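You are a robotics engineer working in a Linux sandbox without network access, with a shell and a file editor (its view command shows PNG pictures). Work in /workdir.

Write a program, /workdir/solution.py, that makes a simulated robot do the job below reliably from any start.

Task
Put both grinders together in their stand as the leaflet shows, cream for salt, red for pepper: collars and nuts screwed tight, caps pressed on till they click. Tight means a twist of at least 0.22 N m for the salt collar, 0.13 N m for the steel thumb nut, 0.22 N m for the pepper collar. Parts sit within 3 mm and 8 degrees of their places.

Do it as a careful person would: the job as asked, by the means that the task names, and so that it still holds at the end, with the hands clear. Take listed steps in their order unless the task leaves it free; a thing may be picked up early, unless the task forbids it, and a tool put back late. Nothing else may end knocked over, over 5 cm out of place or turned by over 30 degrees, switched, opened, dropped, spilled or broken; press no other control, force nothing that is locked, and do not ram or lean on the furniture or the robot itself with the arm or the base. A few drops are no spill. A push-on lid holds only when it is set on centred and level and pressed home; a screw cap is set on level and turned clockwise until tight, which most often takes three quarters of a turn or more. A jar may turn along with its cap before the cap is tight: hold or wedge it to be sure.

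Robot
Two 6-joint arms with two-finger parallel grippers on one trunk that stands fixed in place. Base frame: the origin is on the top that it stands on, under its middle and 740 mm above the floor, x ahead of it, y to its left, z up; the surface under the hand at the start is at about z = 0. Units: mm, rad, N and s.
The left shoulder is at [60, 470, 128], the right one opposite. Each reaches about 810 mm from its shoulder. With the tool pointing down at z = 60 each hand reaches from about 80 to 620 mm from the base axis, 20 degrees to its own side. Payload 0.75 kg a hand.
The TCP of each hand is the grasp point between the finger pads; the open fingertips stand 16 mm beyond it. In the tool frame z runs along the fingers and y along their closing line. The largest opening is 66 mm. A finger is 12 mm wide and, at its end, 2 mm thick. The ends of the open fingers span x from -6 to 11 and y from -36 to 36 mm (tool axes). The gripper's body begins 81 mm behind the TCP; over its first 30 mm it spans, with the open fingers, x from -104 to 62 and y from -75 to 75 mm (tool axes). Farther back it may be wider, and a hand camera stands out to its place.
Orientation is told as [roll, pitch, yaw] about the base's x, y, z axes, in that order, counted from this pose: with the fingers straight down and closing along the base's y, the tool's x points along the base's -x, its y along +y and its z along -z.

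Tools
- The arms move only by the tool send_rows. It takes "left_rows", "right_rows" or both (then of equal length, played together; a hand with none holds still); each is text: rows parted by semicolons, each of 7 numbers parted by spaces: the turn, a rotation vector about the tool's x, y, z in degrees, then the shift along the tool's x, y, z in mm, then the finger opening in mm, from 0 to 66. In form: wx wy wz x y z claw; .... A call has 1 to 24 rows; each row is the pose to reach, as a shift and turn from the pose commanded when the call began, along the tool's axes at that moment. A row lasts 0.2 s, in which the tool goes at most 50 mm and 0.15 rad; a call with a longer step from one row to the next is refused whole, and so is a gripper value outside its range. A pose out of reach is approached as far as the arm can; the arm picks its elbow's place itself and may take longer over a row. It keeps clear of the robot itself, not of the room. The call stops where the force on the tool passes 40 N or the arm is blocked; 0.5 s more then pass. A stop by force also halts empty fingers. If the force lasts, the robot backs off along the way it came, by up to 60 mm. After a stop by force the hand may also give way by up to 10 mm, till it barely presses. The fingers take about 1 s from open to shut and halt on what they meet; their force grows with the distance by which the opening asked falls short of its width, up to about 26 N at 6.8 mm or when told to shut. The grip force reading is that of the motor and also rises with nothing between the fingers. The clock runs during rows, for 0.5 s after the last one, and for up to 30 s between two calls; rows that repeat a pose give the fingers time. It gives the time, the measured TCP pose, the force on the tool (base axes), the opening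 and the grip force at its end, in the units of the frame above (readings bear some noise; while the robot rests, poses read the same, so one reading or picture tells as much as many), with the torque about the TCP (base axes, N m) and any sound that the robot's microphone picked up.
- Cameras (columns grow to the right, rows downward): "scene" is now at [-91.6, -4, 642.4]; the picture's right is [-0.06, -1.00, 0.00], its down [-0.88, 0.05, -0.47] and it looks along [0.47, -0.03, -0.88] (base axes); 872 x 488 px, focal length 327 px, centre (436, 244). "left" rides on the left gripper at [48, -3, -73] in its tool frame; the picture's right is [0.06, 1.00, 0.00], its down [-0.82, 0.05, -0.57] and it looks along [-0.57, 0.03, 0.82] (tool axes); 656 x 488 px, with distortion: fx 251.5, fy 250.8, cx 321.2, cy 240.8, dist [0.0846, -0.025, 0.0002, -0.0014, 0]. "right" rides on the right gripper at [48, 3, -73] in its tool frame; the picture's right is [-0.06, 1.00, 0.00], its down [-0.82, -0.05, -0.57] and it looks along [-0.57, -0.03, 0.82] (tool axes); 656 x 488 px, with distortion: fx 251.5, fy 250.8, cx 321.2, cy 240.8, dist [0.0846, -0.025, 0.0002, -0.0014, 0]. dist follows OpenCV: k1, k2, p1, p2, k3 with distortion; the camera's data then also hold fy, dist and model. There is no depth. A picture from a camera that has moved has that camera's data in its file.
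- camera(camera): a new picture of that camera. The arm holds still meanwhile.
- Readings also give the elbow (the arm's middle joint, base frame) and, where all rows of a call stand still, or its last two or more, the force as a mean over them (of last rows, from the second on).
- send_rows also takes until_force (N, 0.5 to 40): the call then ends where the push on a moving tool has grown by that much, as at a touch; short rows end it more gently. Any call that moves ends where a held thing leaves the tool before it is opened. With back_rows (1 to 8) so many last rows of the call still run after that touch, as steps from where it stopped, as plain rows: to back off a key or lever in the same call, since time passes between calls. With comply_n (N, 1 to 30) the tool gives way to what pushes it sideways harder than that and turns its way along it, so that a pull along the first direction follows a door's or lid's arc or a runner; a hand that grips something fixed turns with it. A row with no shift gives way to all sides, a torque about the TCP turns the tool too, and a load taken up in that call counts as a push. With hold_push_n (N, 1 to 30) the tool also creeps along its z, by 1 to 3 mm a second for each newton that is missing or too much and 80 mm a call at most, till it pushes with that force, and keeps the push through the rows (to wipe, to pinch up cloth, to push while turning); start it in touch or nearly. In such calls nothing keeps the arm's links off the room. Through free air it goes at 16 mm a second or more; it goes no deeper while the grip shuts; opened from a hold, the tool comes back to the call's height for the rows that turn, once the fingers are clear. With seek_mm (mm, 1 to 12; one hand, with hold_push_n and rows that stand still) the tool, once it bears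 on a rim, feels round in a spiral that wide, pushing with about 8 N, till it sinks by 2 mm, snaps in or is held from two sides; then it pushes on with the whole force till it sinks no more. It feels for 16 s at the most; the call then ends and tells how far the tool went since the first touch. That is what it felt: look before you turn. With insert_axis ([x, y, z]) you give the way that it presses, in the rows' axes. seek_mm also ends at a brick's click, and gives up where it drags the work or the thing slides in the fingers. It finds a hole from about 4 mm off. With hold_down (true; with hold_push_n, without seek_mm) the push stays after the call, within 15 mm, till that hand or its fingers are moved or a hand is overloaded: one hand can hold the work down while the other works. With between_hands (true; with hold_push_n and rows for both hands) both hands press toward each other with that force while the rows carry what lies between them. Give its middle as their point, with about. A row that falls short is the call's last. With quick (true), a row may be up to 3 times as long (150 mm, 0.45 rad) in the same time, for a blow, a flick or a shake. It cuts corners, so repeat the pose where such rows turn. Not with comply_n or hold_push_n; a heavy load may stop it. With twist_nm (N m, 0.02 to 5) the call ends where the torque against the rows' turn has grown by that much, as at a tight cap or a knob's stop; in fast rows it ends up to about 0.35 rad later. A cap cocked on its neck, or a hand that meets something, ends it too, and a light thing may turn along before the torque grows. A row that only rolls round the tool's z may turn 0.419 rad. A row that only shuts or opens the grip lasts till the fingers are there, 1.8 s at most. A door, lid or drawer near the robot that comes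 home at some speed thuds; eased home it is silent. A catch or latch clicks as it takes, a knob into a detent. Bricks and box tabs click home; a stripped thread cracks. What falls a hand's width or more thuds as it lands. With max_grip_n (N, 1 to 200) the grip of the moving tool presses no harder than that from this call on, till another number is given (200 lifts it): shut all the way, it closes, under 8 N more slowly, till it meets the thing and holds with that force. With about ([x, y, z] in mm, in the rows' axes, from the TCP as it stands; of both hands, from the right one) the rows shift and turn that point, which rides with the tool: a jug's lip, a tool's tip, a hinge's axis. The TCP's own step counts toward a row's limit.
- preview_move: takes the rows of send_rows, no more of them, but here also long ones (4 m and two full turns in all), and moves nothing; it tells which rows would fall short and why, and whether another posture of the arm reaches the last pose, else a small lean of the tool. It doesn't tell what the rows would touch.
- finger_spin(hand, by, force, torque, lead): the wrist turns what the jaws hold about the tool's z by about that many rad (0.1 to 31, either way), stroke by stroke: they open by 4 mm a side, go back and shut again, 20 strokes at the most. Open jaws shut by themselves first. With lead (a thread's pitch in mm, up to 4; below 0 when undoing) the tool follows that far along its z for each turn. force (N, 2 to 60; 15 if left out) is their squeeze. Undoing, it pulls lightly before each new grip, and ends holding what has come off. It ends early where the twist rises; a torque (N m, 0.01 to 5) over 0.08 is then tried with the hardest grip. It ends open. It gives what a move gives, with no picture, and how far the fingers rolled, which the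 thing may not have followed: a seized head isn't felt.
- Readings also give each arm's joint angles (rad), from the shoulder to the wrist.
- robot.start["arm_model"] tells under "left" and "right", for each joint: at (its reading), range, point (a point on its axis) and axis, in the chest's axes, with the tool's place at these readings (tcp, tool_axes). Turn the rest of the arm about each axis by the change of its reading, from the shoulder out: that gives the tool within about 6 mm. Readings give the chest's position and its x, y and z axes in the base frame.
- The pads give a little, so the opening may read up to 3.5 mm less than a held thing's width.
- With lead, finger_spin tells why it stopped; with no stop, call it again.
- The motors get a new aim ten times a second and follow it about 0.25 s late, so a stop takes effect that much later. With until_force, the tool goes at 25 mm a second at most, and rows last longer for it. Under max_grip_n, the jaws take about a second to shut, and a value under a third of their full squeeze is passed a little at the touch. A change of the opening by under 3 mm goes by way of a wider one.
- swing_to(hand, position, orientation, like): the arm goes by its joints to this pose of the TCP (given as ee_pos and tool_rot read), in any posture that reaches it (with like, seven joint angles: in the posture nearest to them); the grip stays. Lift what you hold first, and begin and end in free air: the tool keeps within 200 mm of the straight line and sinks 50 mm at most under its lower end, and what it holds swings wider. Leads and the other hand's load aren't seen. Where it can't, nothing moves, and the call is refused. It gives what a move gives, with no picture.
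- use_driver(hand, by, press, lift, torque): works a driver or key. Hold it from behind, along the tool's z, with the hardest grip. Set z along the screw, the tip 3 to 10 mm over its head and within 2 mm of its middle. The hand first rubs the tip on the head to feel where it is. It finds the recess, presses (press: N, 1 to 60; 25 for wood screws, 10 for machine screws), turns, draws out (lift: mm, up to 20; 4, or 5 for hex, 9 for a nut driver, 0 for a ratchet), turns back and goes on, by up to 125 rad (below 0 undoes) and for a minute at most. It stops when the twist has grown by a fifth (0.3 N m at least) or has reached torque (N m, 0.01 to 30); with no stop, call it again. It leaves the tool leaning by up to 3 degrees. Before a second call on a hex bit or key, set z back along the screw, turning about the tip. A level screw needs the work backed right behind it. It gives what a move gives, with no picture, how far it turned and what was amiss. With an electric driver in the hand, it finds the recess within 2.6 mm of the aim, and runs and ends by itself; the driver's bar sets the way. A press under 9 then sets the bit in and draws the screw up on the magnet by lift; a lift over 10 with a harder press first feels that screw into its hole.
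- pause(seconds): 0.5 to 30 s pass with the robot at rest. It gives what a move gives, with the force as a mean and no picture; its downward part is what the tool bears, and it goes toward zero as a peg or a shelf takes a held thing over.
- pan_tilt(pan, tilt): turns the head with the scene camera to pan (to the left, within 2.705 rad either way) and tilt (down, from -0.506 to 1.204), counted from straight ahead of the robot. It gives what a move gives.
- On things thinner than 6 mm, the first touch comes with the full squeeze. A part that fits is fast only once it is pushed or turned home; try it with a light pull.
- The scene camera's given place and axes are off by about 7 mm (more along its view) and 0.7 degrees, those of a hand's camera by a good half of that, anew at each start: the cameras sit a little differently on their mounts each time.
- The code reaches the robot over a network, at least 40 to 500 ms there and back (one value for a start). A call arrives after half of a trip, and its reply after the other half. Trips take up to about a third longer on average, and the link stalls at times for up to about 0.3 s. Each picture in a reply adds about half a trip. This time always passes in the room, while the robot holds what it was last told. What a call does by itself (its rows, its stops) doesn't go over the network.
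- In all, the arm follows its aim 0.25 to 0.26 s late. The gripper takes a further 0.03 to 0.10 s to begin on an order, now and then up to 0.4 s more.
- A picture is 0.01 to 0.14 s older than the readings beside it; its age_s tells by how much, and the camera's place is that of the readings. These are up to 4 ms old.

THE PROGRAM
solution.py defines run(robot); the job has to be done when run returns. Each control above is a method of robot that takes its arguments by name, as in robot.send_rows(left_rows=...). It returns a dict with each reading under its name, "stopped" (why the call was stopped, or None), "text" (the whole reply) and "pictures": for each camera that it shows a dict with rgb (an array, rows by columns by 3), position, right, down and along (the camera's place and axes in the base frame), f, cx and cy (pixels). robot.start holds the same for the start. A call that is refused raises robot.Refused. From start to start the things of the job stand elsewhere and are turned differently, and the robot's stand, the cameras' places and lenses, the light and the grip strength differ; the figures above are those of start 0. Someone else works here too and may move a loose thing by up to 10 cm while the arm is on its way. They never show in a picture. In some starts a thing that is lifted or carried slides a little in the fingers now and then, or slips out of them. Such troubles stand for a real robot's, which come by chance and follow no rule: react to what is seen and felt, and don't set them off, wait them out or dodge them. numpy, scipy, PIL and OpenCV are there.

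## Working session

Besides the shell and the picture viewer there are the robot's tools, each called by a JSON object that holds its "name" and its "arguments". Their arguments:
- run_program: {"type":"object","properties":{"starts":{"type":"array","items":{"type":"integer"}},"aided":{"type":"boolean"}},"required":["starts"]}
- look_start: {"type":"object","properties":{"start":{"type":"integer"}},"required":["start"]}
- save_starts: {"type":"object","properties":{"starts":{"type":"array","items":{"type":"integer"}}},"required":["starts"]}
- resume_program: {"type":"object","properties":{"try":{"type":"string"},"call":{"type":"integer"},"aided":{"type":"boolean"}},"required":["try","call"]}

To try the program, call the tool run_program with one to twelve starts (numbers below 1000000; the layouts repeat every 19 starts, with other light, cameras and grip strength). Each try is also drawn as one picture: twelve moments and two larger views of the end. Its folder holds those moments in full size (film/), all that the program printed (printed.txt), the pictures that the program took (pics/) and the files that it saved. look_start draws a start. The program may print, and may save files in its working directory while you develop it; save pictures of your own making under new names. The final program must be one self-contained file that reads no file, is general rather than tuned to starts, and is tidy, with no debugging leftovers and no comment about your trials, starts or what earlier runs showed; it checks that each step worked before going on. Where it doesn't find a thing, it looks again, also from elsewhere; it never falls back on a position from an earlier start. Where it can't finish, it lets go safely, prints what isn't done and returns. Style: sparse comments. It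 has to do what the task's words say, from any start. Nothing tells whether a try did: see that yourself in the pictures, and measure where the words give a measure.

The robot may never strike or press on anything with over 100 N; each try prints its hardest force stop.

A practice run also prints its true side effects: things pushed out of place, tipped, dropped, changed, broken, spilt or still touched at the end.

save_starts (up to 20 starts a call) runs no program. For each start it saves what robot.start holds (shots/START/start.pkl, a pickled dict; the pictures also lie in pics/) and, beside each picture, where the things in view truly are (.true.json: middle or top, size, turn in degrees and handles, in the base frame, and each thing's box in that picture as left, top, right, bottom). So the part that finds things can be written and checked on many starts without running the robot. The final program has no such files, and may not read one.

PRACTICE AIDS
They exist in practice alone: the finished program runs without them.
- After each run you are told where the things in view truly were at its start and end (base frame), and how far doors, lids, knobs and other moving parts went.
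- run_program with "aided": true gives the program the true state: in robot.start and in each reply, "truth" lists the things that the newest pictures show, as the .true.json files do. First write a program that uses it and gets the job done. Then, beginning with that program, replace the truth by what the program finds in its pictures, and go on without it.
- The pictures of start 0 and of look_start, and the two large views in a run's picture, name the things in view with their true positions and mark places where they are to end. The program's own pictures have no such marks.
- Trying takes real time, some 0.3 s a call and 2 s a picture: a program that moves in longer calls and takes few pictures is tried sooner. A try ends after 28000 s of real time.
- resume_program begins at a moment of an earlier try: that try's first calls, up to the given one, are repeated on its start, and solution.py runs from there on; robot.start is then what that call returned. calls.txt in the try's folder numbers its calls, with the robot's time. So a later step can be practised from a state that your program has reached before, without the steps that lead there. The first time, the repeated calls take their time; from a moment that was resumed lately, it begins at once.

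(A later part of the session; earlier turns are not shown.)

{"name": "run_program", "arguments": {"starts": [0,1,3,6,12,17,2,4,7,8,10,11]}}

```text
start 0: the program ran to its end; ended at 727 s after 507 calls; force stops 1, the hardest at 45 N; side effects: gr salt head is still touched; gr salt nut is still touched; picture: runs/017_start0/film.png
truly, at the start (base frame, mm): grinder stand middle [167.0, -5.0, 15.0], turned -93.0 degrees; rock salt jar middle [243.0, 328.0, 43.0], turned -88.0 degrees; jar seal middle [148.0, 325.0, 13.0], turned -88.0 degrees; burr spring middle [62.0, 165.0, 9.0], turned -88.0 degrees; ring burr middle [137.0, 167.0, 11.0], turned -88.0 degrees; cone burr middle [98.0, 206.0, 11.0], turned -88.0 degrees; salt twist head middle [247.0, 172.0, 21.0], turned -88.0 degrees; nylon washer middle [60.0, 245.0, 13.0], turned -88.0 degrees; peppercorn jar middle [247.0, -349.0, 43.0], turned -91.0 degrees; jar seal middle [152.0, -347.0, 13.0], turned -91.0 degrees; ring burr middle [139.0, -189.0, 11.0], turned -91.0 degrees; cone burr middle [101.0, -228.0, 11.0], turned -91.0 degrees; pepper twist head middle [249.0, -193.0, 21.0], turned -91.0 degrees; nylon washer middle [63.0, -268.0, 13.0], turned -91.0 degrees; salt collar middle [245.0, 250.0, 34.0], turned -88.0 degrees; steel thumb nut middle [58.0, 323.0, 10.0], turned -88.0 degrees
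truly, at the end (base frame, mm): grinder stand middle [167.0, 0.0, 15.0], turned -93.0 degrees; rock salt jar middle [244.0, 327.0, 45.0], turned -21.0 degrees; salt twist head middle [250.0, 325.0, 106.0], turned 78.0 degrees; nylon washer middle [251.0, 324.0, 122.0], turned 80.0 degrees; peppercorn jar middle [247.0, -349.0, 43.0], turned -91.0 degrees; jar seal middle [152.0, -347.0, 13.0], turned -91.0 degrees; ring burr middle [139.0, -189.0, 11.0], turned -91.0 degrees; cone burr middle [101.0, -228.0, 11.0], turned -91.0 degrees; pepper twist head middle [249.0, -193.0, 21.0], turned -91.0 degrees; nylon washer middle [63.0, -268.0, 13.0], turned -91.0 degrees; salt collar middle [250.0, 325.0, 102.0], turned 168.0 degrees; steel thumb nut middle [253.0, 324.0, 130.0], turned 162.0 degrees; salt dust cap middle [160.0, 247.0, 15.0], turned -88.0 degrees; pepper collar middle [248.0, -271.0, 34.0], turned -91.0 degrees; steel thumb nut middle [62.0, -346.0, 10.0], turned -91.0 degrees; pepper dust cap middle [163.0, -269.0, 15.0], turned -91.0 degrees
the left arm was stopped

start 1: the program ran to its end; ended at 530 s after 415 calls; force stops 1, the hardest at 40 N; side effects: gr salt head is still touched; gr salt nut is still touched; picture: runs/017_start1/film.png
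truly, at the start (base frame, mm): grinder stand middle [204.0, -29.0, 15.0], turned -79.0 degrees; rock salt jar middle [250.0, 318.0, 43.0], turned -90.0 degrees; jar seal middle [155.0, 318.0, 13.0], turned -90.0 degrees; burr spring middle [65.0, 160.0, 9.0], turned -90.0 degrees; ring burr middle [140.0, 160.0, 11.0], turned -90.0 degrees; cone burr middle [102.0, 200.0, 11.0], turned -90.0 degrees; salt twist head middle [250.0, 162.0, 21.0], turned -90.0 degrees; nylon washer middle [65.0, 240.0, 13.0], turned -90.0 degrees; peppercorn jar middle [250.0, -358.0, 43.0], turned -90.0 degrees; jar seal middle [155.0, -358.0, 13.0], turned -90.0 degrees; burr spring middle [65.0, -200.0, 9.0], turned -90.0 degrees; ring burr middle [140.0, -200.0, 11.0], turned -90.0 degrees; cone burr middle [102.0, -240.0, 11.0], turned -90.0 degrees; pepper twist head middle [250.0, -202.0, 21.0], turned -90.0 degrees; nylon washer middle [65.0, -280.0, 13.0], turned -90.0 degrees; salt collar middle [250.0, 240.0, 34.0], turned -90.0 degrees
truly, at the end (base frame, mm): grinder stand middle [199.0, -22.0, 15.0], turned -79.0 degrees; rock salt jar middle [254.0, 314.0, 43.0], turned 129.0 degrees; jar seal middle [253.0, 314.0, 68.0], turned 126.0 degrees; salt twist head middle [254.0, 314.0, 104.0], turned 142.0 degrees; nylon washer middle [254.0, 315.0, 120.0], turned 143.0 degrees; peppercorn jar middle [250.0, -358.0, 43.0], turned -90.0 degrees; jar seal middle [155.0, -358.0, 13.0], turned -90.0 degrees; burr spring middle [65.0, -200.0, 9.0], turned -90.0 degrees; ring burr middle [140.0, -200.0, 11.0], turned -90.0 degrees; cone burr middle [102.0, -240.0, 11.0], turned -90.0 degrees; pepper twist head middle [250.0, -202.0, 21.0], turned -90.0 degrees; nylon washer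 middle [65.0, -280.0, 13.0], turned -90.0 degrees; salt collar middle [254.0, 314.0, 100.0], turned -43.0 degrees; steel thumb nut middle [254.0, 315.0, 128.0], turned 163.0 degrees; salt dust cap middle [165.0, 241.0, 15.0], turned -90.0 degrees; pepper collar middle [250.0, -280.0, 34.0], turned -90.0 degrees
the left arm was stopped

start 3: the program crashed; ended at 469 s after 382 calls; force stops 0; side effects: gr salt nut is still touched; picture: runs/017_start3/film.png
truly, at the start (base frame, mm): grinder stand middle [174.0, -14.0, 15.0], turned -77.0 degrees; rock salt jar middle [247.0, 322.0, 43.0], turned -88.0 degrees; jar seal middle [152.0, 319.0, 13.0], turned -88.0 degrees; burr spring middle [68.0, 157.0, 9.0], turned -88.0 degrees; ring burr middle [142.0, 160.0, 11.0], turned -88.0 degrees; cone burr middle [103.0, 199.0, 11.0], turned -88.0 degrees; salt twist head middle [252.0, 166.0, 21.0], turned -88.0 degrees; nylon washer middle [65.0, 237.0, 13.0], turned -88.0 degrees; peppercorn jar middle [235.0, -353.0, 43.0], turned -90.0 degrees; jar seal middle [140.0, -354.0, 13.0], turned -90.0 degrees; burr spring middle [49.0, -197.0, 9.0], turned -90.0 degrees; ring burr middle [124.0, -196.0, 11.0], turned -90.0 degrees; cone burr middle [86.0, -236.0, 11.0], turned -90.0 degrees; pepper twist head middle [234.0, -197.0, 21.0], turned -90.0 degrees; nylon washer middle [50.0, -277.0, 13.0], turned -90.0 degrees; salt collar middle [250.0, 244.0, 34.0], turned -88.0 degrees
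truly, at the end (base frame, mm): grinder stand middle [167.0, 19.0, 15.0], turned -83.0 degrees; rock salt jar middle [169.0, 77.0, 55.0], turned -117.0 degrees; jar seal middle [170.0, 81.0, 79.0], turned -105.0 degrees; ring burr middle [171.0, 86.0, 104.0], turned -89.0 degrees; salt twist head middle [171.0, 102.0, 123.0], turned -80.0 degrees; nylon washer middle [165.0, 161.0, 6.0], turned 78.0 degrees; peppercorn jar middle [235.0, -353.0, 43.0], turned -90.0 degrees; jar seal middle [140.0, -354.0, 13.0], turned -90.0 degrees; burr spring middle [49.0, -197.0, 9.0], turned -90.0 degrees; ring burr middle [124.0, -196.0, 11.0], turned -90.0 degrees; cone burr middle [86.0, -236.0, 11.0], turned -90.0 degrees; pepper twist head middle [234.0, -197.0, 21.0], turned -90.0 degrees; nylon washer middle [50.0, -277.0, 13.0], turned -90.0 degrees; salt collar middle [171.0, 86.0, 111.0], turned 34.0 degrees; steel thumb nut middle [184.0, 240.0, 136.0], turned -17.0 degrees; salt dust cap middle [165.0, 248.0, 15.0], turned -87.0 degrees
Traceback (most recent call last):
  File "solution.py", line 1209, in run
    if len(g.stack)==i: job.mount(g,kind); checkpoint(job,g.name+kind)
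                        ~~~~~~~~~^^^^^^^^
  File "solution.py", line 1137, in mount
    idle = self.insert(g, kind)
  File "solution.py", line 1006, in insert
    self.find_stand(g)
    ~~~~~~~~~~~~~~~^^^
  File "solution.py", line 809, in find_stand
    views += self.views_of(idle.arm, middle + np.array(shifts) * [1, idle.arm.side], 250)
             ~~~~~~~~~~~~~^^^^^^^^^^^^^^^^^^^^^^^^^^^^^^^^^^^^^^^^^^^^^^^^^^^^^^^^^^^^^^^
  File "solution.py", line 780, in views_of
    self.travel(arm, upright((np.clip(x, 130, 250), np.clip(y * arm.side, -40, 300) * arm.side, level)))
    ~~~~~~~~~~~^^^^^^^^^^^^^^^^^^^^^^^^^^^^^^^^^^^^^^^^^^^^^^^^^^^^^^^^^^^^^^^^^^^^^^^^^^^^^^^^^^^^^^^^^
  File "solution.py", line 836, in travel
    arm.go(*first, *last, goal)
    ~~~~~~^^^^^^^^^^^^^^^^^^^^^
  File "solution.py", line 545, in go
    arrived = self.send(commands, **options)
  File "solution.py", line 500, in send
    if not self.play(rows, **options):
           ~~~~~~~~~^^^^^^^^^^^^^^^^^
  File "solution.py", line 505, in play
    stopped = self.read(self.robot.send_rows(**{self.name + '_rows': '; '.join(rows)}, **options))['stopped']
                        ~~~~~~~~~~~~~~~~~~~~^^^^^^^^^^^^^^^^^^^^^^^^^^^^^^^^^^^^^^^^^^^^^^^^^^^^^
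  File "solution.py", line 1177, in g
    r=f(**kw)
Refused: row 6 steps farther than a row can; nothing moved

start 6: the program ran to its end; ended at 112 s after 59 calls; force stops 0; side effects: none; picture: runs/017_start6/film.png
truly, at the start (base frame, mm): grinder stand middle [135.0, -21.0, 15.0], turned -85.0 degrees; rock salt jar middle [244.0, 304.0, 43.0], turned -93.0 degrees; jar seal middle [149.0, 309.0, 13.0], turned -93.0 degrees; burr spring middle [51.0, 155.0, 9.0], turned -93.0 degrees; ring burr middle [126.0, 152.0, 11.0], turned -93.0 degrees; cone burr middle [90.0, 194.0, 11.0], turned -93.0 degrees; salt twist head middle [236.0, 148.0, 21.0], turned -93.0 degrees; nylon washer middle [55.0, 235.0, 13.0], turned -93.0 degrees; peppercorn jar middle [230.0, -350.0, 43.0], turned -88.0 degrees; jar seal middle [135.0, -353.0, 13.0], turned -88.0 degrees; burr spring middle [40.0, -197.0, 9.0], turned -88.0 degrees; ring burr middle [115.0, -195.0, 11.0], turned -88.0 degrees; cone burr middle [78.0, -236.0, 11.0], turned -88.0 degrees; pepper twist head middle [225.0, -194.0, 21.0], turned -88.0 degrees; nylon washer middle [43.0, -277.0, 13.0], turned -88.0 degrees; salt collar middle [240.0, 226.0, 34.0], turned -93.0 degrees
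truly, at the end (base frame, mm): grinder stand middle [135.0, -21.0, 15.0], turned -85.0 degrees; rock salt jar middle [244.0, 304.0, 43.0], turned -93.0 degrees; jar seal middle [149.0, 309.0, 13.0], turned -93.0 degrees; burr spring middle [51.0, 155.0, 9.0], turned -93.0 degrees; ring burr middle [126.0, 152.0, 11.0], turned -93.0 degrees; cone burr middle [90.0, 194.0, 11.0], turned -93.0 degrees; salt twist head middle [236.0, 148.0, 21.0], turned -93.0 degrees; nylon washer middle [55.0, 235.0, 13.0], turned -93.0 degrees; peppercorn jar middle [230.0, -350.0, 43.0], turned -88.0 degrees; jar seal middle [135.0, -353.0, 13.0], turned -88.0 degrees; burr spring middle [40.0, -197.0, 9.0], turned -88.0 degrees; ring burr middle [115.0, -195.0, 11.0], turned -88.0 degrees; cone burr middle [78.0, -236.0, 11.0], turned -88.0 degrees; pepper twist head middle [225.0, -194.0, 21.0], turned -88.0 degrees; nylon washer middle [43.0, -277.0, 13.0], turned -88.0 degrees; salt collar middle [240.0, 226.0, 34.0], turned -93.0 degrees
the jar cannot be found

start 12: the program ran to its end; ended at 375 s after 383 calls; force stops 1, the hardest at 45 N; side effects: none; picture: runs/017_start12/film.png
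truly, at the start (base frame, mm): grinder stand middle [154.0, -23.0, 15.0], turned -72.0 degrees; rock salt jar middle [244.0, 311.0, 43.0], turned -93.0 degrees; jar seal middle [149.0, 317.0, 13.0], turned -93.0 degrees; ring burr middle [125.0, 160.0, 11.0], turned -93.0 degrees; cone burr middle [90.0, 202.0, 11.0], turned -93.0 degrees; salt twist head middle [235.0, 156.0, 21.0], turned -93.0 degrees; nylon washer middle [55.0, 244.0, 13.0], turned -93.0 degrees; peppercorn jar middle [250.0, -358.0, 43.0], turned -90.0 degrees; jar seal middle [155.0, -358.0, 13.0], turned -90.0 degrees; ring burr middle [140.0, -200.0, 11.0], turned -90.0 degrees; cone burr middle [102.0, -240.0, 11.0], turned -90.0 degrees; pepper twist head middle [250.0, -202.0, 21.0], turned -90.0 degrees; nylon washer middle [65.0, -280.0, 13.0], turned -90.0 degrees; salt collar middle [240.0, 233.0, 34.0], turned -93.0 degrees; steel thumb nut middle [59.0, 322.0, 10.0], turned -93.0 degrees; salt dust cap middle [155.0, 238.0, 15.0], turned -93.0 degrees
truly, at the end (base frame, mm): grinder stand middle [186.0, 139.0, 15.0], turned -82.0 degrees; rock salt jar middle [174.0, 198.0, 58.0], turned -148.0 degrees; ring burr middle [149.0, 211.0, 100.0], turned -96.0 degrees; salt twist head middle [129.0, 223.0, 111.0], turned -115.0 degrees; nylon washer middle [115.0, 233.0, 111.0], turned -127.0 degrees; peppercorn jar middle [250.0, -358.0, 43.0], turned -90.0 degrees; jar seal middle [155.0, -358.0, 13.0], turned -90.0 degrees; ring burr middle [140.0, -200.0, 11.0], turned -90.0 degrees; cone burr middle [102.0, -240.0, 11.0], turned -90.0 degrees; pepper twist head middle [250.0, -202.0, 21.0], turned -90.0 degrees; nylon washer middle [65.0, -280.0, 13.0], turned -90.0 degrees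; salt collar middle [146.0, 213.0, 106.0], turned 40.0 degrees; salt dust cap middle [165.0, 366.0, 15.0], turned -81.0 degrees; pepper collar middle [250.0, -280.0, 34.0], turned -90.0 degrees; steel thumb nut middle [65.0, -358.0, 10.0], turned -90.0 degrees; pepper dust cap middle [165.0, -280.0, 15.0], turned -90.0 degrees
the nut is out of reach

start 17: the program ran to its end; ended at 624 s after 476 calls; force stops 1, the hardest at 46 N; side effects: gr salt nut is still touched; picture: runs/017_start17/film.png
truly, at the start (base frame, mm): grinder stand middle [233.0, -36.0, 15.0], turned -89.0 degrees; rock salt jar middle [250.0, 318.0, 43.0], turned -90.0 degrees; jar seal middle [155.0, 318.0, 13.0], turned -90.0 degrees; burr spring middle [65.0, 160.0, 9.0], turned -90.0 degrees; ring burr middle [140.0, 160.0, 11.0], turned -90.0 degrees; cone burr middle [102.0, 200.0, 11.0], turned -90.0 degrees; salt twist head middle [250.0, 162.0, 21.0], turned -90.0 degrees; nylon washer middle [65.0, 240.0, 13.0], turned -90.0 degrees; peppercorn jar middle [250.0, -358.0, 43.0], turned -90.0 degrees; jar seal middle [155.0, -358.0, 13.0], turned -90.0 degrees; burr spring middle [65.0, -200.0, 9.0], turned -90.0 degrees; ring burr middle [140.0, -200.0, 11.0], turned -90.0 degrees; cone burr middle [102.0, -240.0, 11.0], turned -90.0 degrees; pepper twist head middle [250.0, -202.0, 21.0], turned -90.0 degrees; nylon washer middle [65.0, -280.0, 13.0], turned -90.0 degrees; salt collar middle [250.0, 240.0, 34.0], turned -90.0 degrees
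truly, at the end (base frame, mm): grinder stand middle [232.0, -35.0, 15.0], turned -90.0 degrees; rock salt jar middle [249.0, 316.0, 45.0], turned 136.0 degrees; jar seal middle [250.0, 315.0, 70.0], turned 134.0 degrees; salt twist head middle [253.0, 314.0, 106.0], turned -59.0 degrees; peppercorn jar middle [250.0, -358.0, 43.0], turned -90.0 degrees; jar seal middle [155.0, -358.0, 13.0], turned -90.0 degrees; burr spring middle [65.0, -200.0, 9.0], turned -90.0 degrees; ring burr middle [140.0, -200.0, 11.0], turned -90.0 degrees; cone burr middle [102.0, -240.0, 11.0], turned -90.0 degrees; pepper twist head middle [250.0, -202.0, 21.0], turned -90.0 degrees; nylon washer middle [65.0, -280.0, 13.0], turned -90.0 degrees; salt collar middle [253.0, 314.0, 102.0], turned -35.0 degrees; steel thumb nut middle [255.0, 313.0, 130.0], turned 143.0 degrees; salt dust cap middle [165.0, 241.0, 15.0], turned -90.0 degrees; pepper collar middle [250.0, -280.0, 34.0], turned -90.0 degrees; steel thumb nut middle [65.0, -358.0, 10.0], turned -90.0 degrees
the left arm was stopped

start 2: the program ran to its end; ended at 325 s after 187 calls; force stops 1, the hardest at 41 N; side effects: gr pepper seal is still touched; gr pepper collar is still touched; picture: runs/017_start2/film.png
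truly, at the start (base frame, mm): grinder stand middle [195.0, -18.0, 15.0], turned -106.0 degrees; rock salt jar middle [250.0, 318.0, 43.0], turned -90.0 degrees; jar seal middle [155.0, 318.0, 13.0], turned -90.0 degrees; burr spring middle [65.0, 160.0, 9.0], turned -90.0 degrees; ring burr middle [140.0, 160.0, 11.0], turned -90.0 degrees; cone burr middle [102.0, 200.0, 11.0], turned -90.0 degrees; salt twist head middle [250.0, 162.0, 21.0], turned -90.0 degrees; nylon washer middle [65.0, 240.0, 13.0], turned -90.0 degrees; peppercorn jar middle [250.0, -353.0, 43.0], turned -90.0 degrees; jar seal middle [155.0, -353.0, 13.0], turned -90.0 degrees; burr spring middle [65.0, -194.0, 9.0], turned -90.0 degrees; ring burr middle [140.0, -195.0, 11.0], turned -90.0 degrees; cone burr middle [102.0, -235.0, 11.0], turned -90.0 degrees; pepper twist head middle [250.0, -197.0, 21.0], turned -90.0 degrees; nylon washer middle [65.0, -274.0, 13.0], turned -90.0 degrees; salt collar middle [250.0, 240.0, 34.0], turned -90.0 degrees
truly, at the end (base frame, mm): grinder stand middle [197.0, -17.0, 15.0], turned -107.0 degrees; rock salt jar middle [250.0, 318.0, 43.0], turned -90.0 degrees; jar seal middle [155.0, 318.0, 13.0], turned -90.0 degrees; burr spring middle [65.0, 160.0, 9.0], turned -90.0 degrees; ring burr middle [140.0, 160.0, 11.0], turned -90.0 degrees; cone burr middle [102.0, 200.0, 11.0], turned -90.0 degrees; salt twist head middle [250.0, 162.0, 21.0], turned -90.0 degrees; nylon washer middle [65.0, 240.0, 13.0], turned -90.0 degrees; peppercorn jar middle [257.0, -351.0, 43.0], turned 52.0 degrees; jar seal middle [256.0, -350.0, 68.0], turned 2.0 degrees; ring burr middle [141.0, -196.0, 11.0], turned -90.0 degrees; cone burr middle [102.0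, -236.0, 11.0], turned -90.0 degrees; pepper twist head middle [251.0, -199.0, 21.0], turned -90.0 degrees; nylon washer middle [65.0, -276.0, 13.0], turned -90.0 degrees; salt collar middle [250.0, 240.0, 34.0], turned -90.0 degrees; steel thumb nut middle [65.0, 318.0, 10.0], turned -90.0 degrees
the right arm was stopped

start 4: the program ran to its end; ended at 589 s after 438 calls; force stops 1, the hardest at 59 N; side effects: gr pepper head is still touched; gr pepper nut is still touched; picture: runs/017_start4/film.png
truly, at the start (base frame, mm): grinder stand middle [187.0, -7.0, 15.0], turned -96.0 degrees; rock salt jar middle [250.0, 318.0, 43.0], turned -90.0 degrees; jar seal middle [155.0, 318.0, 13.0], turned -90.0 degrees; ring burr middle [140.0, 160.0, 11.0], turned -90.0 degrees; cone burr middle [102.0, 200.0, 11.0], turned -90.0 degrees; salt twist head middle [250.0, 162.0, 21.0], turned -90.0 degrees; nylon washer middle [65.0, 240.0, 13.0], turned -90.0 degrees; peppercorn jar middle [236.0, -349.0, 43.0], turned -92.0 degrees; jar seal middle [141.0, -346.0, 13.0], turned -92.0 degrees; ring burr middle [131.0, -187.0, 11.0], turned -92.0 degrees; cone burr middle [92.0, -226.0, 11.0], turned -92.0 degrees; pepper twist head middle [241.0, -193.0, 21.0], turned -92.0 degrees; nylon washer middle [53.0, -265.0, 13.0], turned -92.0 degrees; salt collar middle [250.0, 240.0, 34.0], turned -90.0 degrees; steel thumb nut middle [65.0, 318.0, 10.0], turned -90.0 degrees; salt dust cap middle [165.0, 240.0, 15.0], turned -90.0 degrees
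truly, at the end (base frame, mm): grinder stand middle [189.0, -5.0, 15.0], turned -96.0 degrees; rock salt jar middle [250.0, 318.0, 43.0], turned -90.0 degrees; jar seal middle [155.0, 318.0, 13.0], turned -90.0 degrees; ring burr middle [140.0, 160.0, 11.0], turned -90.0 degrees; cone burr middle [102.0, 200.0, 11.0], turned -90.0 degrees; salt twist head middle [250.0, 162.0, 21.0], turned -90.0 degrees; nylon washer middle [65.0, 240.0, 13.0], turned -90.0 degrees; peppercorn jar middle [246.0, -192.0, 44.0], turned 110.0 degrees; pepper twist head middle [247.0, -189.0, 105.0], turned 120.0 degrees; nylon washer middle [247.0, -188.0, 121.0], turned 124.0 degrees; salt collar middle [250.0, 240.0, 34.0], turned -90.0 degrees; steel thumb nut middle [65.0, 318.0, 10.0], turned -90.0 degrees; salt dust cap middle [165.0, 240.0, 15.0], turned -90.0 degrees; pepper collar middle [247.0, -189.0, 101.0], turned -93.0 degrees; steel thumb nut middle [248.0, -188.0, 129.0], turned 16.0 degrees; pepper dust cap middle [153.0, -267.0, 15.0], turned -92.0 degrees
the right arm was stopped

start 7: the program ran to its end; ended at 616 s after 566 calls; force stops 1, the hardest at 43 N; side effects: gr pepper head is still touched; gr pepper nut is still touched; picture: runs/017_start7/film.png
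truly, at the start (base frame, mm): grinder stand middle [198.0, -12.0, 15.0], turned -90.0 degrees; rock salt jar middle [244.0, 314.0, 43.0], turned -92.0 degrees; jar seal middle [149.0, 318.0, 13.0], turned -92.0 degrees; ring burr middle [128.0, 160.0, 11.0], turned -92.0 degrees; cone burr middle [91.0, 202.0, 11.0], turned -92.0 degrees; salt twist head middle [238.0, 158.0, 21.0], turned -92.0 degrees; nylon washer middle [56.0, 243.0, 13.0], turned -92.0 degrees; peppercorn jar middle [249.0, -343.0, 43.0], turned -91.0 degrees; jar seal middle [154.0, -341.0, 13.0], turned -91.0 degrees; ring burr middle [141.0, -183.0, 11.0], turned -91.0 degrees; cone burr middle [103.0, -222.0, 11.0], turned -91.0 degrees; pepper twist head middle [251.0, -187.0, 21.0], turned -91.0 degrees; nylon washer middle [65.0, -262.0, 13.0], turned -91.0 degrees; salt collar middle [241.0, 236.0, 34.0], turned -92.0 degrees; steel thumb nut middle [59.0, 321.0, 10.0], turned -92.0 degrees; salt dust cap middle [156.0, 239.0, 15.0], turned -92.0 degrees
truly, at the end (base frame, mm): grinder stand middle [198.0, -6.0, 15.0], turned -91.0 degrees; rock salt jar middle [244.0, 314.0, 43.0], turned -92.0 degrees; jar seal middle [149.0, 318.0, 13.0], turned -92.0 degrees; ring burr middle [128.0, 160.0, 11.0], turned -92.0 degrees; cone burr middle [91.0, 202.0, 11.0], turned -92.0 degrees; salt twist head middle [238.0, 158.0, 21.0], turned -92.0 degrees; nylon washer middle [56.0, 243.0, 13.0], turned -92.0 degrees; peppercorn jar middle [256.0, -184.0, 43.0], turned -12.0 degrees; pepper twist head middle [256.0, -184.0, 105.0], turned 2.0 degrees; nylon washer middle [256.0, -183.0, 120.0], turned 11.0 degrees; salt collar middle [241.0, 236.0, 34.0], turned -92.0 degrees; steel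 thumb nut middle [59.0, 321.0, 10.0], turned -92.0 degrees; salt dust cap middle [156.0, 239.0, 15.0], turned -92.0 degrees; pepper collar middle [256.0, -183.0, 101.0], turned 145.0 degrees; steel thumb nut middle [256.0, -183.0, 129.0], turned 15.0 degrees; pepper dust cap middle [166.0, -262.0, 15.0], turned -91.0 degrees
the right arm was stopped

start 8: the program ran to its end; ended at 437 s after 429 calls; force stops 0; side effects: gr pepper head is still touched; picture: runs/017_start8/film.png
truly, at the start (base frame, mm): grinder stand middle [180.0, -20.0, 15.0], turned -90.0 degrees; rock salt jar middle [254.0, 305.0, 43.0], turned -95.0 degrees; jar seal middle [159.0, 312.0, 13.0], turned -95.0 degrees; ring burr middle [131.0, 156.0, 11.0], turned -95.0 degrees; cone burr middle [97.0, 199.0, 11.0], turned -95.0 degrees; salt twist head middle [241.0, 149.0, 21.0], turned -95.0 degrees; nylon washer middle [63.0, 242.0, 13.0], turned -95.0 degrees; peppercorn jar middle [235.0, -351.0, 43.0], turned -90.0 degrees; jar seal middle [140.0, -351.0, 13.0], turned -90.0 degrees; ring burr middle [125.0, -193.0, 11.0], turned -90.0 degrees; cone burr middle [87.0, -233.0, 11.0], turned -90.0 degrees; pepper twist head middle [235.0, -195.0, 21.0], turned -90.0 degrees; nylon washer middle [50.0, -273.0, 13.0], turned -90.0 degrees; salt collar middle [247.0, 227.0, 34.0], turned -95.0 degrees; steel thumb nut middle [69.0, 319.0, 10.0], turned -95.0 degrees; salt dust cap middle [163.0, 234.0, 15.0], turned -95.0 degrees
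truly, at the end (base frame, mm): grinder stand middle [188.0, -142.0, 15.0], turned -97.0 degrees; rock salt jar middle [254.0, 305.0, 43.0], turned -95.0 degrees; jar seal middle [159.0, 312.0, 13.0], turned -95.0 degrees; ring burr middle [131.0, 156.0, 11.0], turned -95.0 degrees; cone burr middle [97.0, 199.0, 11.0], turned -95.0 degrees; salt twist head middle [241.0, 149.0, 21.0], turned -95.0 degrees; nylon washer middle [63.0, 242.0, 13.0], turned -95.0 degrees; peppercorn jar middle [190.0, -193.0, 52.0], turned -104.0 degrees; pepper twist head middle [188.0, -204.0, 124.0], turned -98.0 degrees; nylon washer middle [187.0, -216.0, 134.0], turned -104.0 degrees; salt collar middle [247.0, 227.0, 34.0], turned -95.0 degrees; steel thumb nut middle [69.0, 319.0, 10.0], turned -95.0 degrees; salt dust cap middle [163.0, 234.0, 15.0], turned -95.0 degrees; pepper collar middle [190.0, -191.0, 109.0], turned 55.0 degrees; pepper dust cap middle [131.0, -363.0, 15.0], turned -97.0 degrees; salt parts tray middle [158.0, 234.0, 6.0], turned -95.0 degrees
the nut is out of reach

start 10: the program ran to its end; ended at 629 s after 556 calls; force stops 1, the hardest at 46 N; side effects: gr pepper head is still touched; gr pepper nut is still touched; picture: runs/017_start10/film.png
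truly, at the start (base frame, mm): grinder stand middle [180.0, -20.0, 15.0], turned -90.0 degrees; rock salt jar middle [246.0, 313.0, 43.0], turned -88.0 degrees; jar seal middle [151.0, 309.0, 13.0], turned -88.0 degrees; ring burr middle [143.0, 151.0, 11.0], turned -88.0 degrees; cone burr middle [103.0, 189.0, 11.0], turned -88.0 degrees; salt twist head middle [253.0, 157.0, 21.0], turned -88.0 degrees; nylon washer middle [64.0, 227.0, 13.0], turned -88.0 degrees; peppercorn jar middle [251.0, -342.0, 43.0], turned -88.0 degrees; jar seal middle [156.0, -347.0, 13.0], turned -88.0 degrees; ring burr middle [134.0, -189.0, 11.0], turned -88.0 degrees; cone burr middle [98.0, -231.0, 11.0], turned -88.0 degrees; pepper twist head middle [244.0, -187.0, 21.0], turned -88.0 degrees; nylon washer middle [62.0, -273.0, 13.0], turned -88.0 degrees; salt collar middle [249.0, 235.0, 34.0], turned -88.0 degrees; steel thumb nut middle [61.0, 305.0, 10.0], turned -88.0 degrees; salt dust cap middle [164.0, 232.0, 15.0], turned -88.0 degrees
truly, at the end (base frame, mm): grinder stand middle [180.0, -23.0, 15.0], turned -90.0 degrees; rock salt jar middle [246.0, 313.0, 43.0], turned -88.0 degrees; jar seal middle [151.0, 309.0, 13.0], turned -88.0 degrees; ring burr middle [143.0, 151.0, 11.0], turned -88.0 degrees; cone burr middle [103.0, 189.0, 11.0], turned -88.0 degrees; salt twist head middle [253.0, 157.0, 21.0], turned -88.0 degrees; nylon washer middle [64.0, 227.0, 13.0], turned -88.0 degrees; peppercorn jar middle [256.0, -341.0, 43.0], turned 120.0 degrees; jar seal middle [255.0, -341.0, 68.0], turned 71.0 degrees; pepper twist head middle [256.0, -342.0, 104.0], turned 168.0 degrees; nylon washer middle [256.0, -342.0, 120.0], turned 168.0 degrees; salt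 collar middle [249.0, 235.0, 34.0], turned -88.0 degrees; steel thumb nut middle [61.0, 305.0, 10.0], turned -88.0 degrees; salt dust cap middle [164.0, 232.0, 15.0], turned -88.0 degrees; pepper collar middle [256.0, -341.0, 100.0], turned -100.0 degrees; steel thumb nut middle [256.0, -341.0, 128.0], turned 19.0 degrees
the right arm was stopped

start 11: the program ran to its end; ended at 282 s after 194 calls; force stops 1, the hardest at 50 N; side effects: gr pepper jar is still touched; gr pepper seal is still touched; gr pepper collar is still touched; picture: runs/017_start11/film.png
truly, at the start (base frame, mm): grinder stand middle [180.0, -20.0, 15.0], turned -90.0 degrees; rock salt jar middle [242.0, 305.0, 43.0], turned -88.0 degrees; jar seal middle [147.0, 302.0, 13.0], turned -88.0 degrees; burr spring middle [61.0, 141.0, 9.0], turned -88.0 degrees; ring burr middle [136.0, 144.0, 11.0], turned -88.0 degrees; cone burr middle [97.0, 182.0, 11.0], turned -88.0 degrees; salt twist head middle [246.0, 149.0, 21.0], turned -88.0 degrees; nylon washer middle [59.0, 221.0, 13.0], turned -88.0 degrees; peppercorn jar middle [239.0, -341.0, 43.0], turned -87.0 degrees; jar seal middle [144.0, -347.0, 13.0], turned -87.0 degrees; burr spring middle [45.0, -194.0, 9.0], turned -87.0 degrees; ring burr middle [120.0, -190.0, 11.0], turned -87.0 degrees; cone burr middle [84.0, -232.0, 11.0], turned -87.0 degrees; pepper twist head middle [230.0, -185.0, 21.0], turned -87.0 degrees; nylon washer middle [50.0, -274.0, 13.0], turned -87.0 degrees; salt collar middle [244.0, 227.0, 34.0], turned -88.0 degrees
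truly, at the end (base frame, mm): grinder stand middle [180.0, -19.0, 15.0], turned -91.0 degrees; rock salt jar middle [242.0, 305.0, 43.0], turned -88.0 degrees; jar seal middle [147.0, 302.0, 13.0], turned -88.0 degrees; burr spring middle [61.0, 141.0, 9.0], turned -88.0 degrees; ring burr middle [136.0, 144.0, 11.0], turned -88.0 degrees; cone burr middle [97.0, 182.0, 11.0], turned -88.0 degrees; salt twist head middle [246.0, 149.0, 21.0], turned -88.0 degrees; nylon washer middle [59.0, 221.0, 13.0], turned -88.0 degrees; peppercorn jar middle [243.0, -337.0, 43.0], turned 57.0 degrees; jar seal middle [242.0, -337.0, 68.0], turned 9.0 degrees; burr spring middle [43.0, -191.0, 9.0], turned -86.0 degrees; ring burr middle [118.0, -186.0, 11.0], turned -86.0 degrees; cone burr middle [83.0, -229.0, 11.0], turned -86.0 degrees; pepper twist head middle [228.0, -180.0, 21.0], turned -86.0 degrees; nylon washer middle [49.0, -271.0, 13.0], turned -86.0 degrees; salt collar middle [244.0, 227.0, 34.0], turned -88.0 degrees
the right arm was stopped
```

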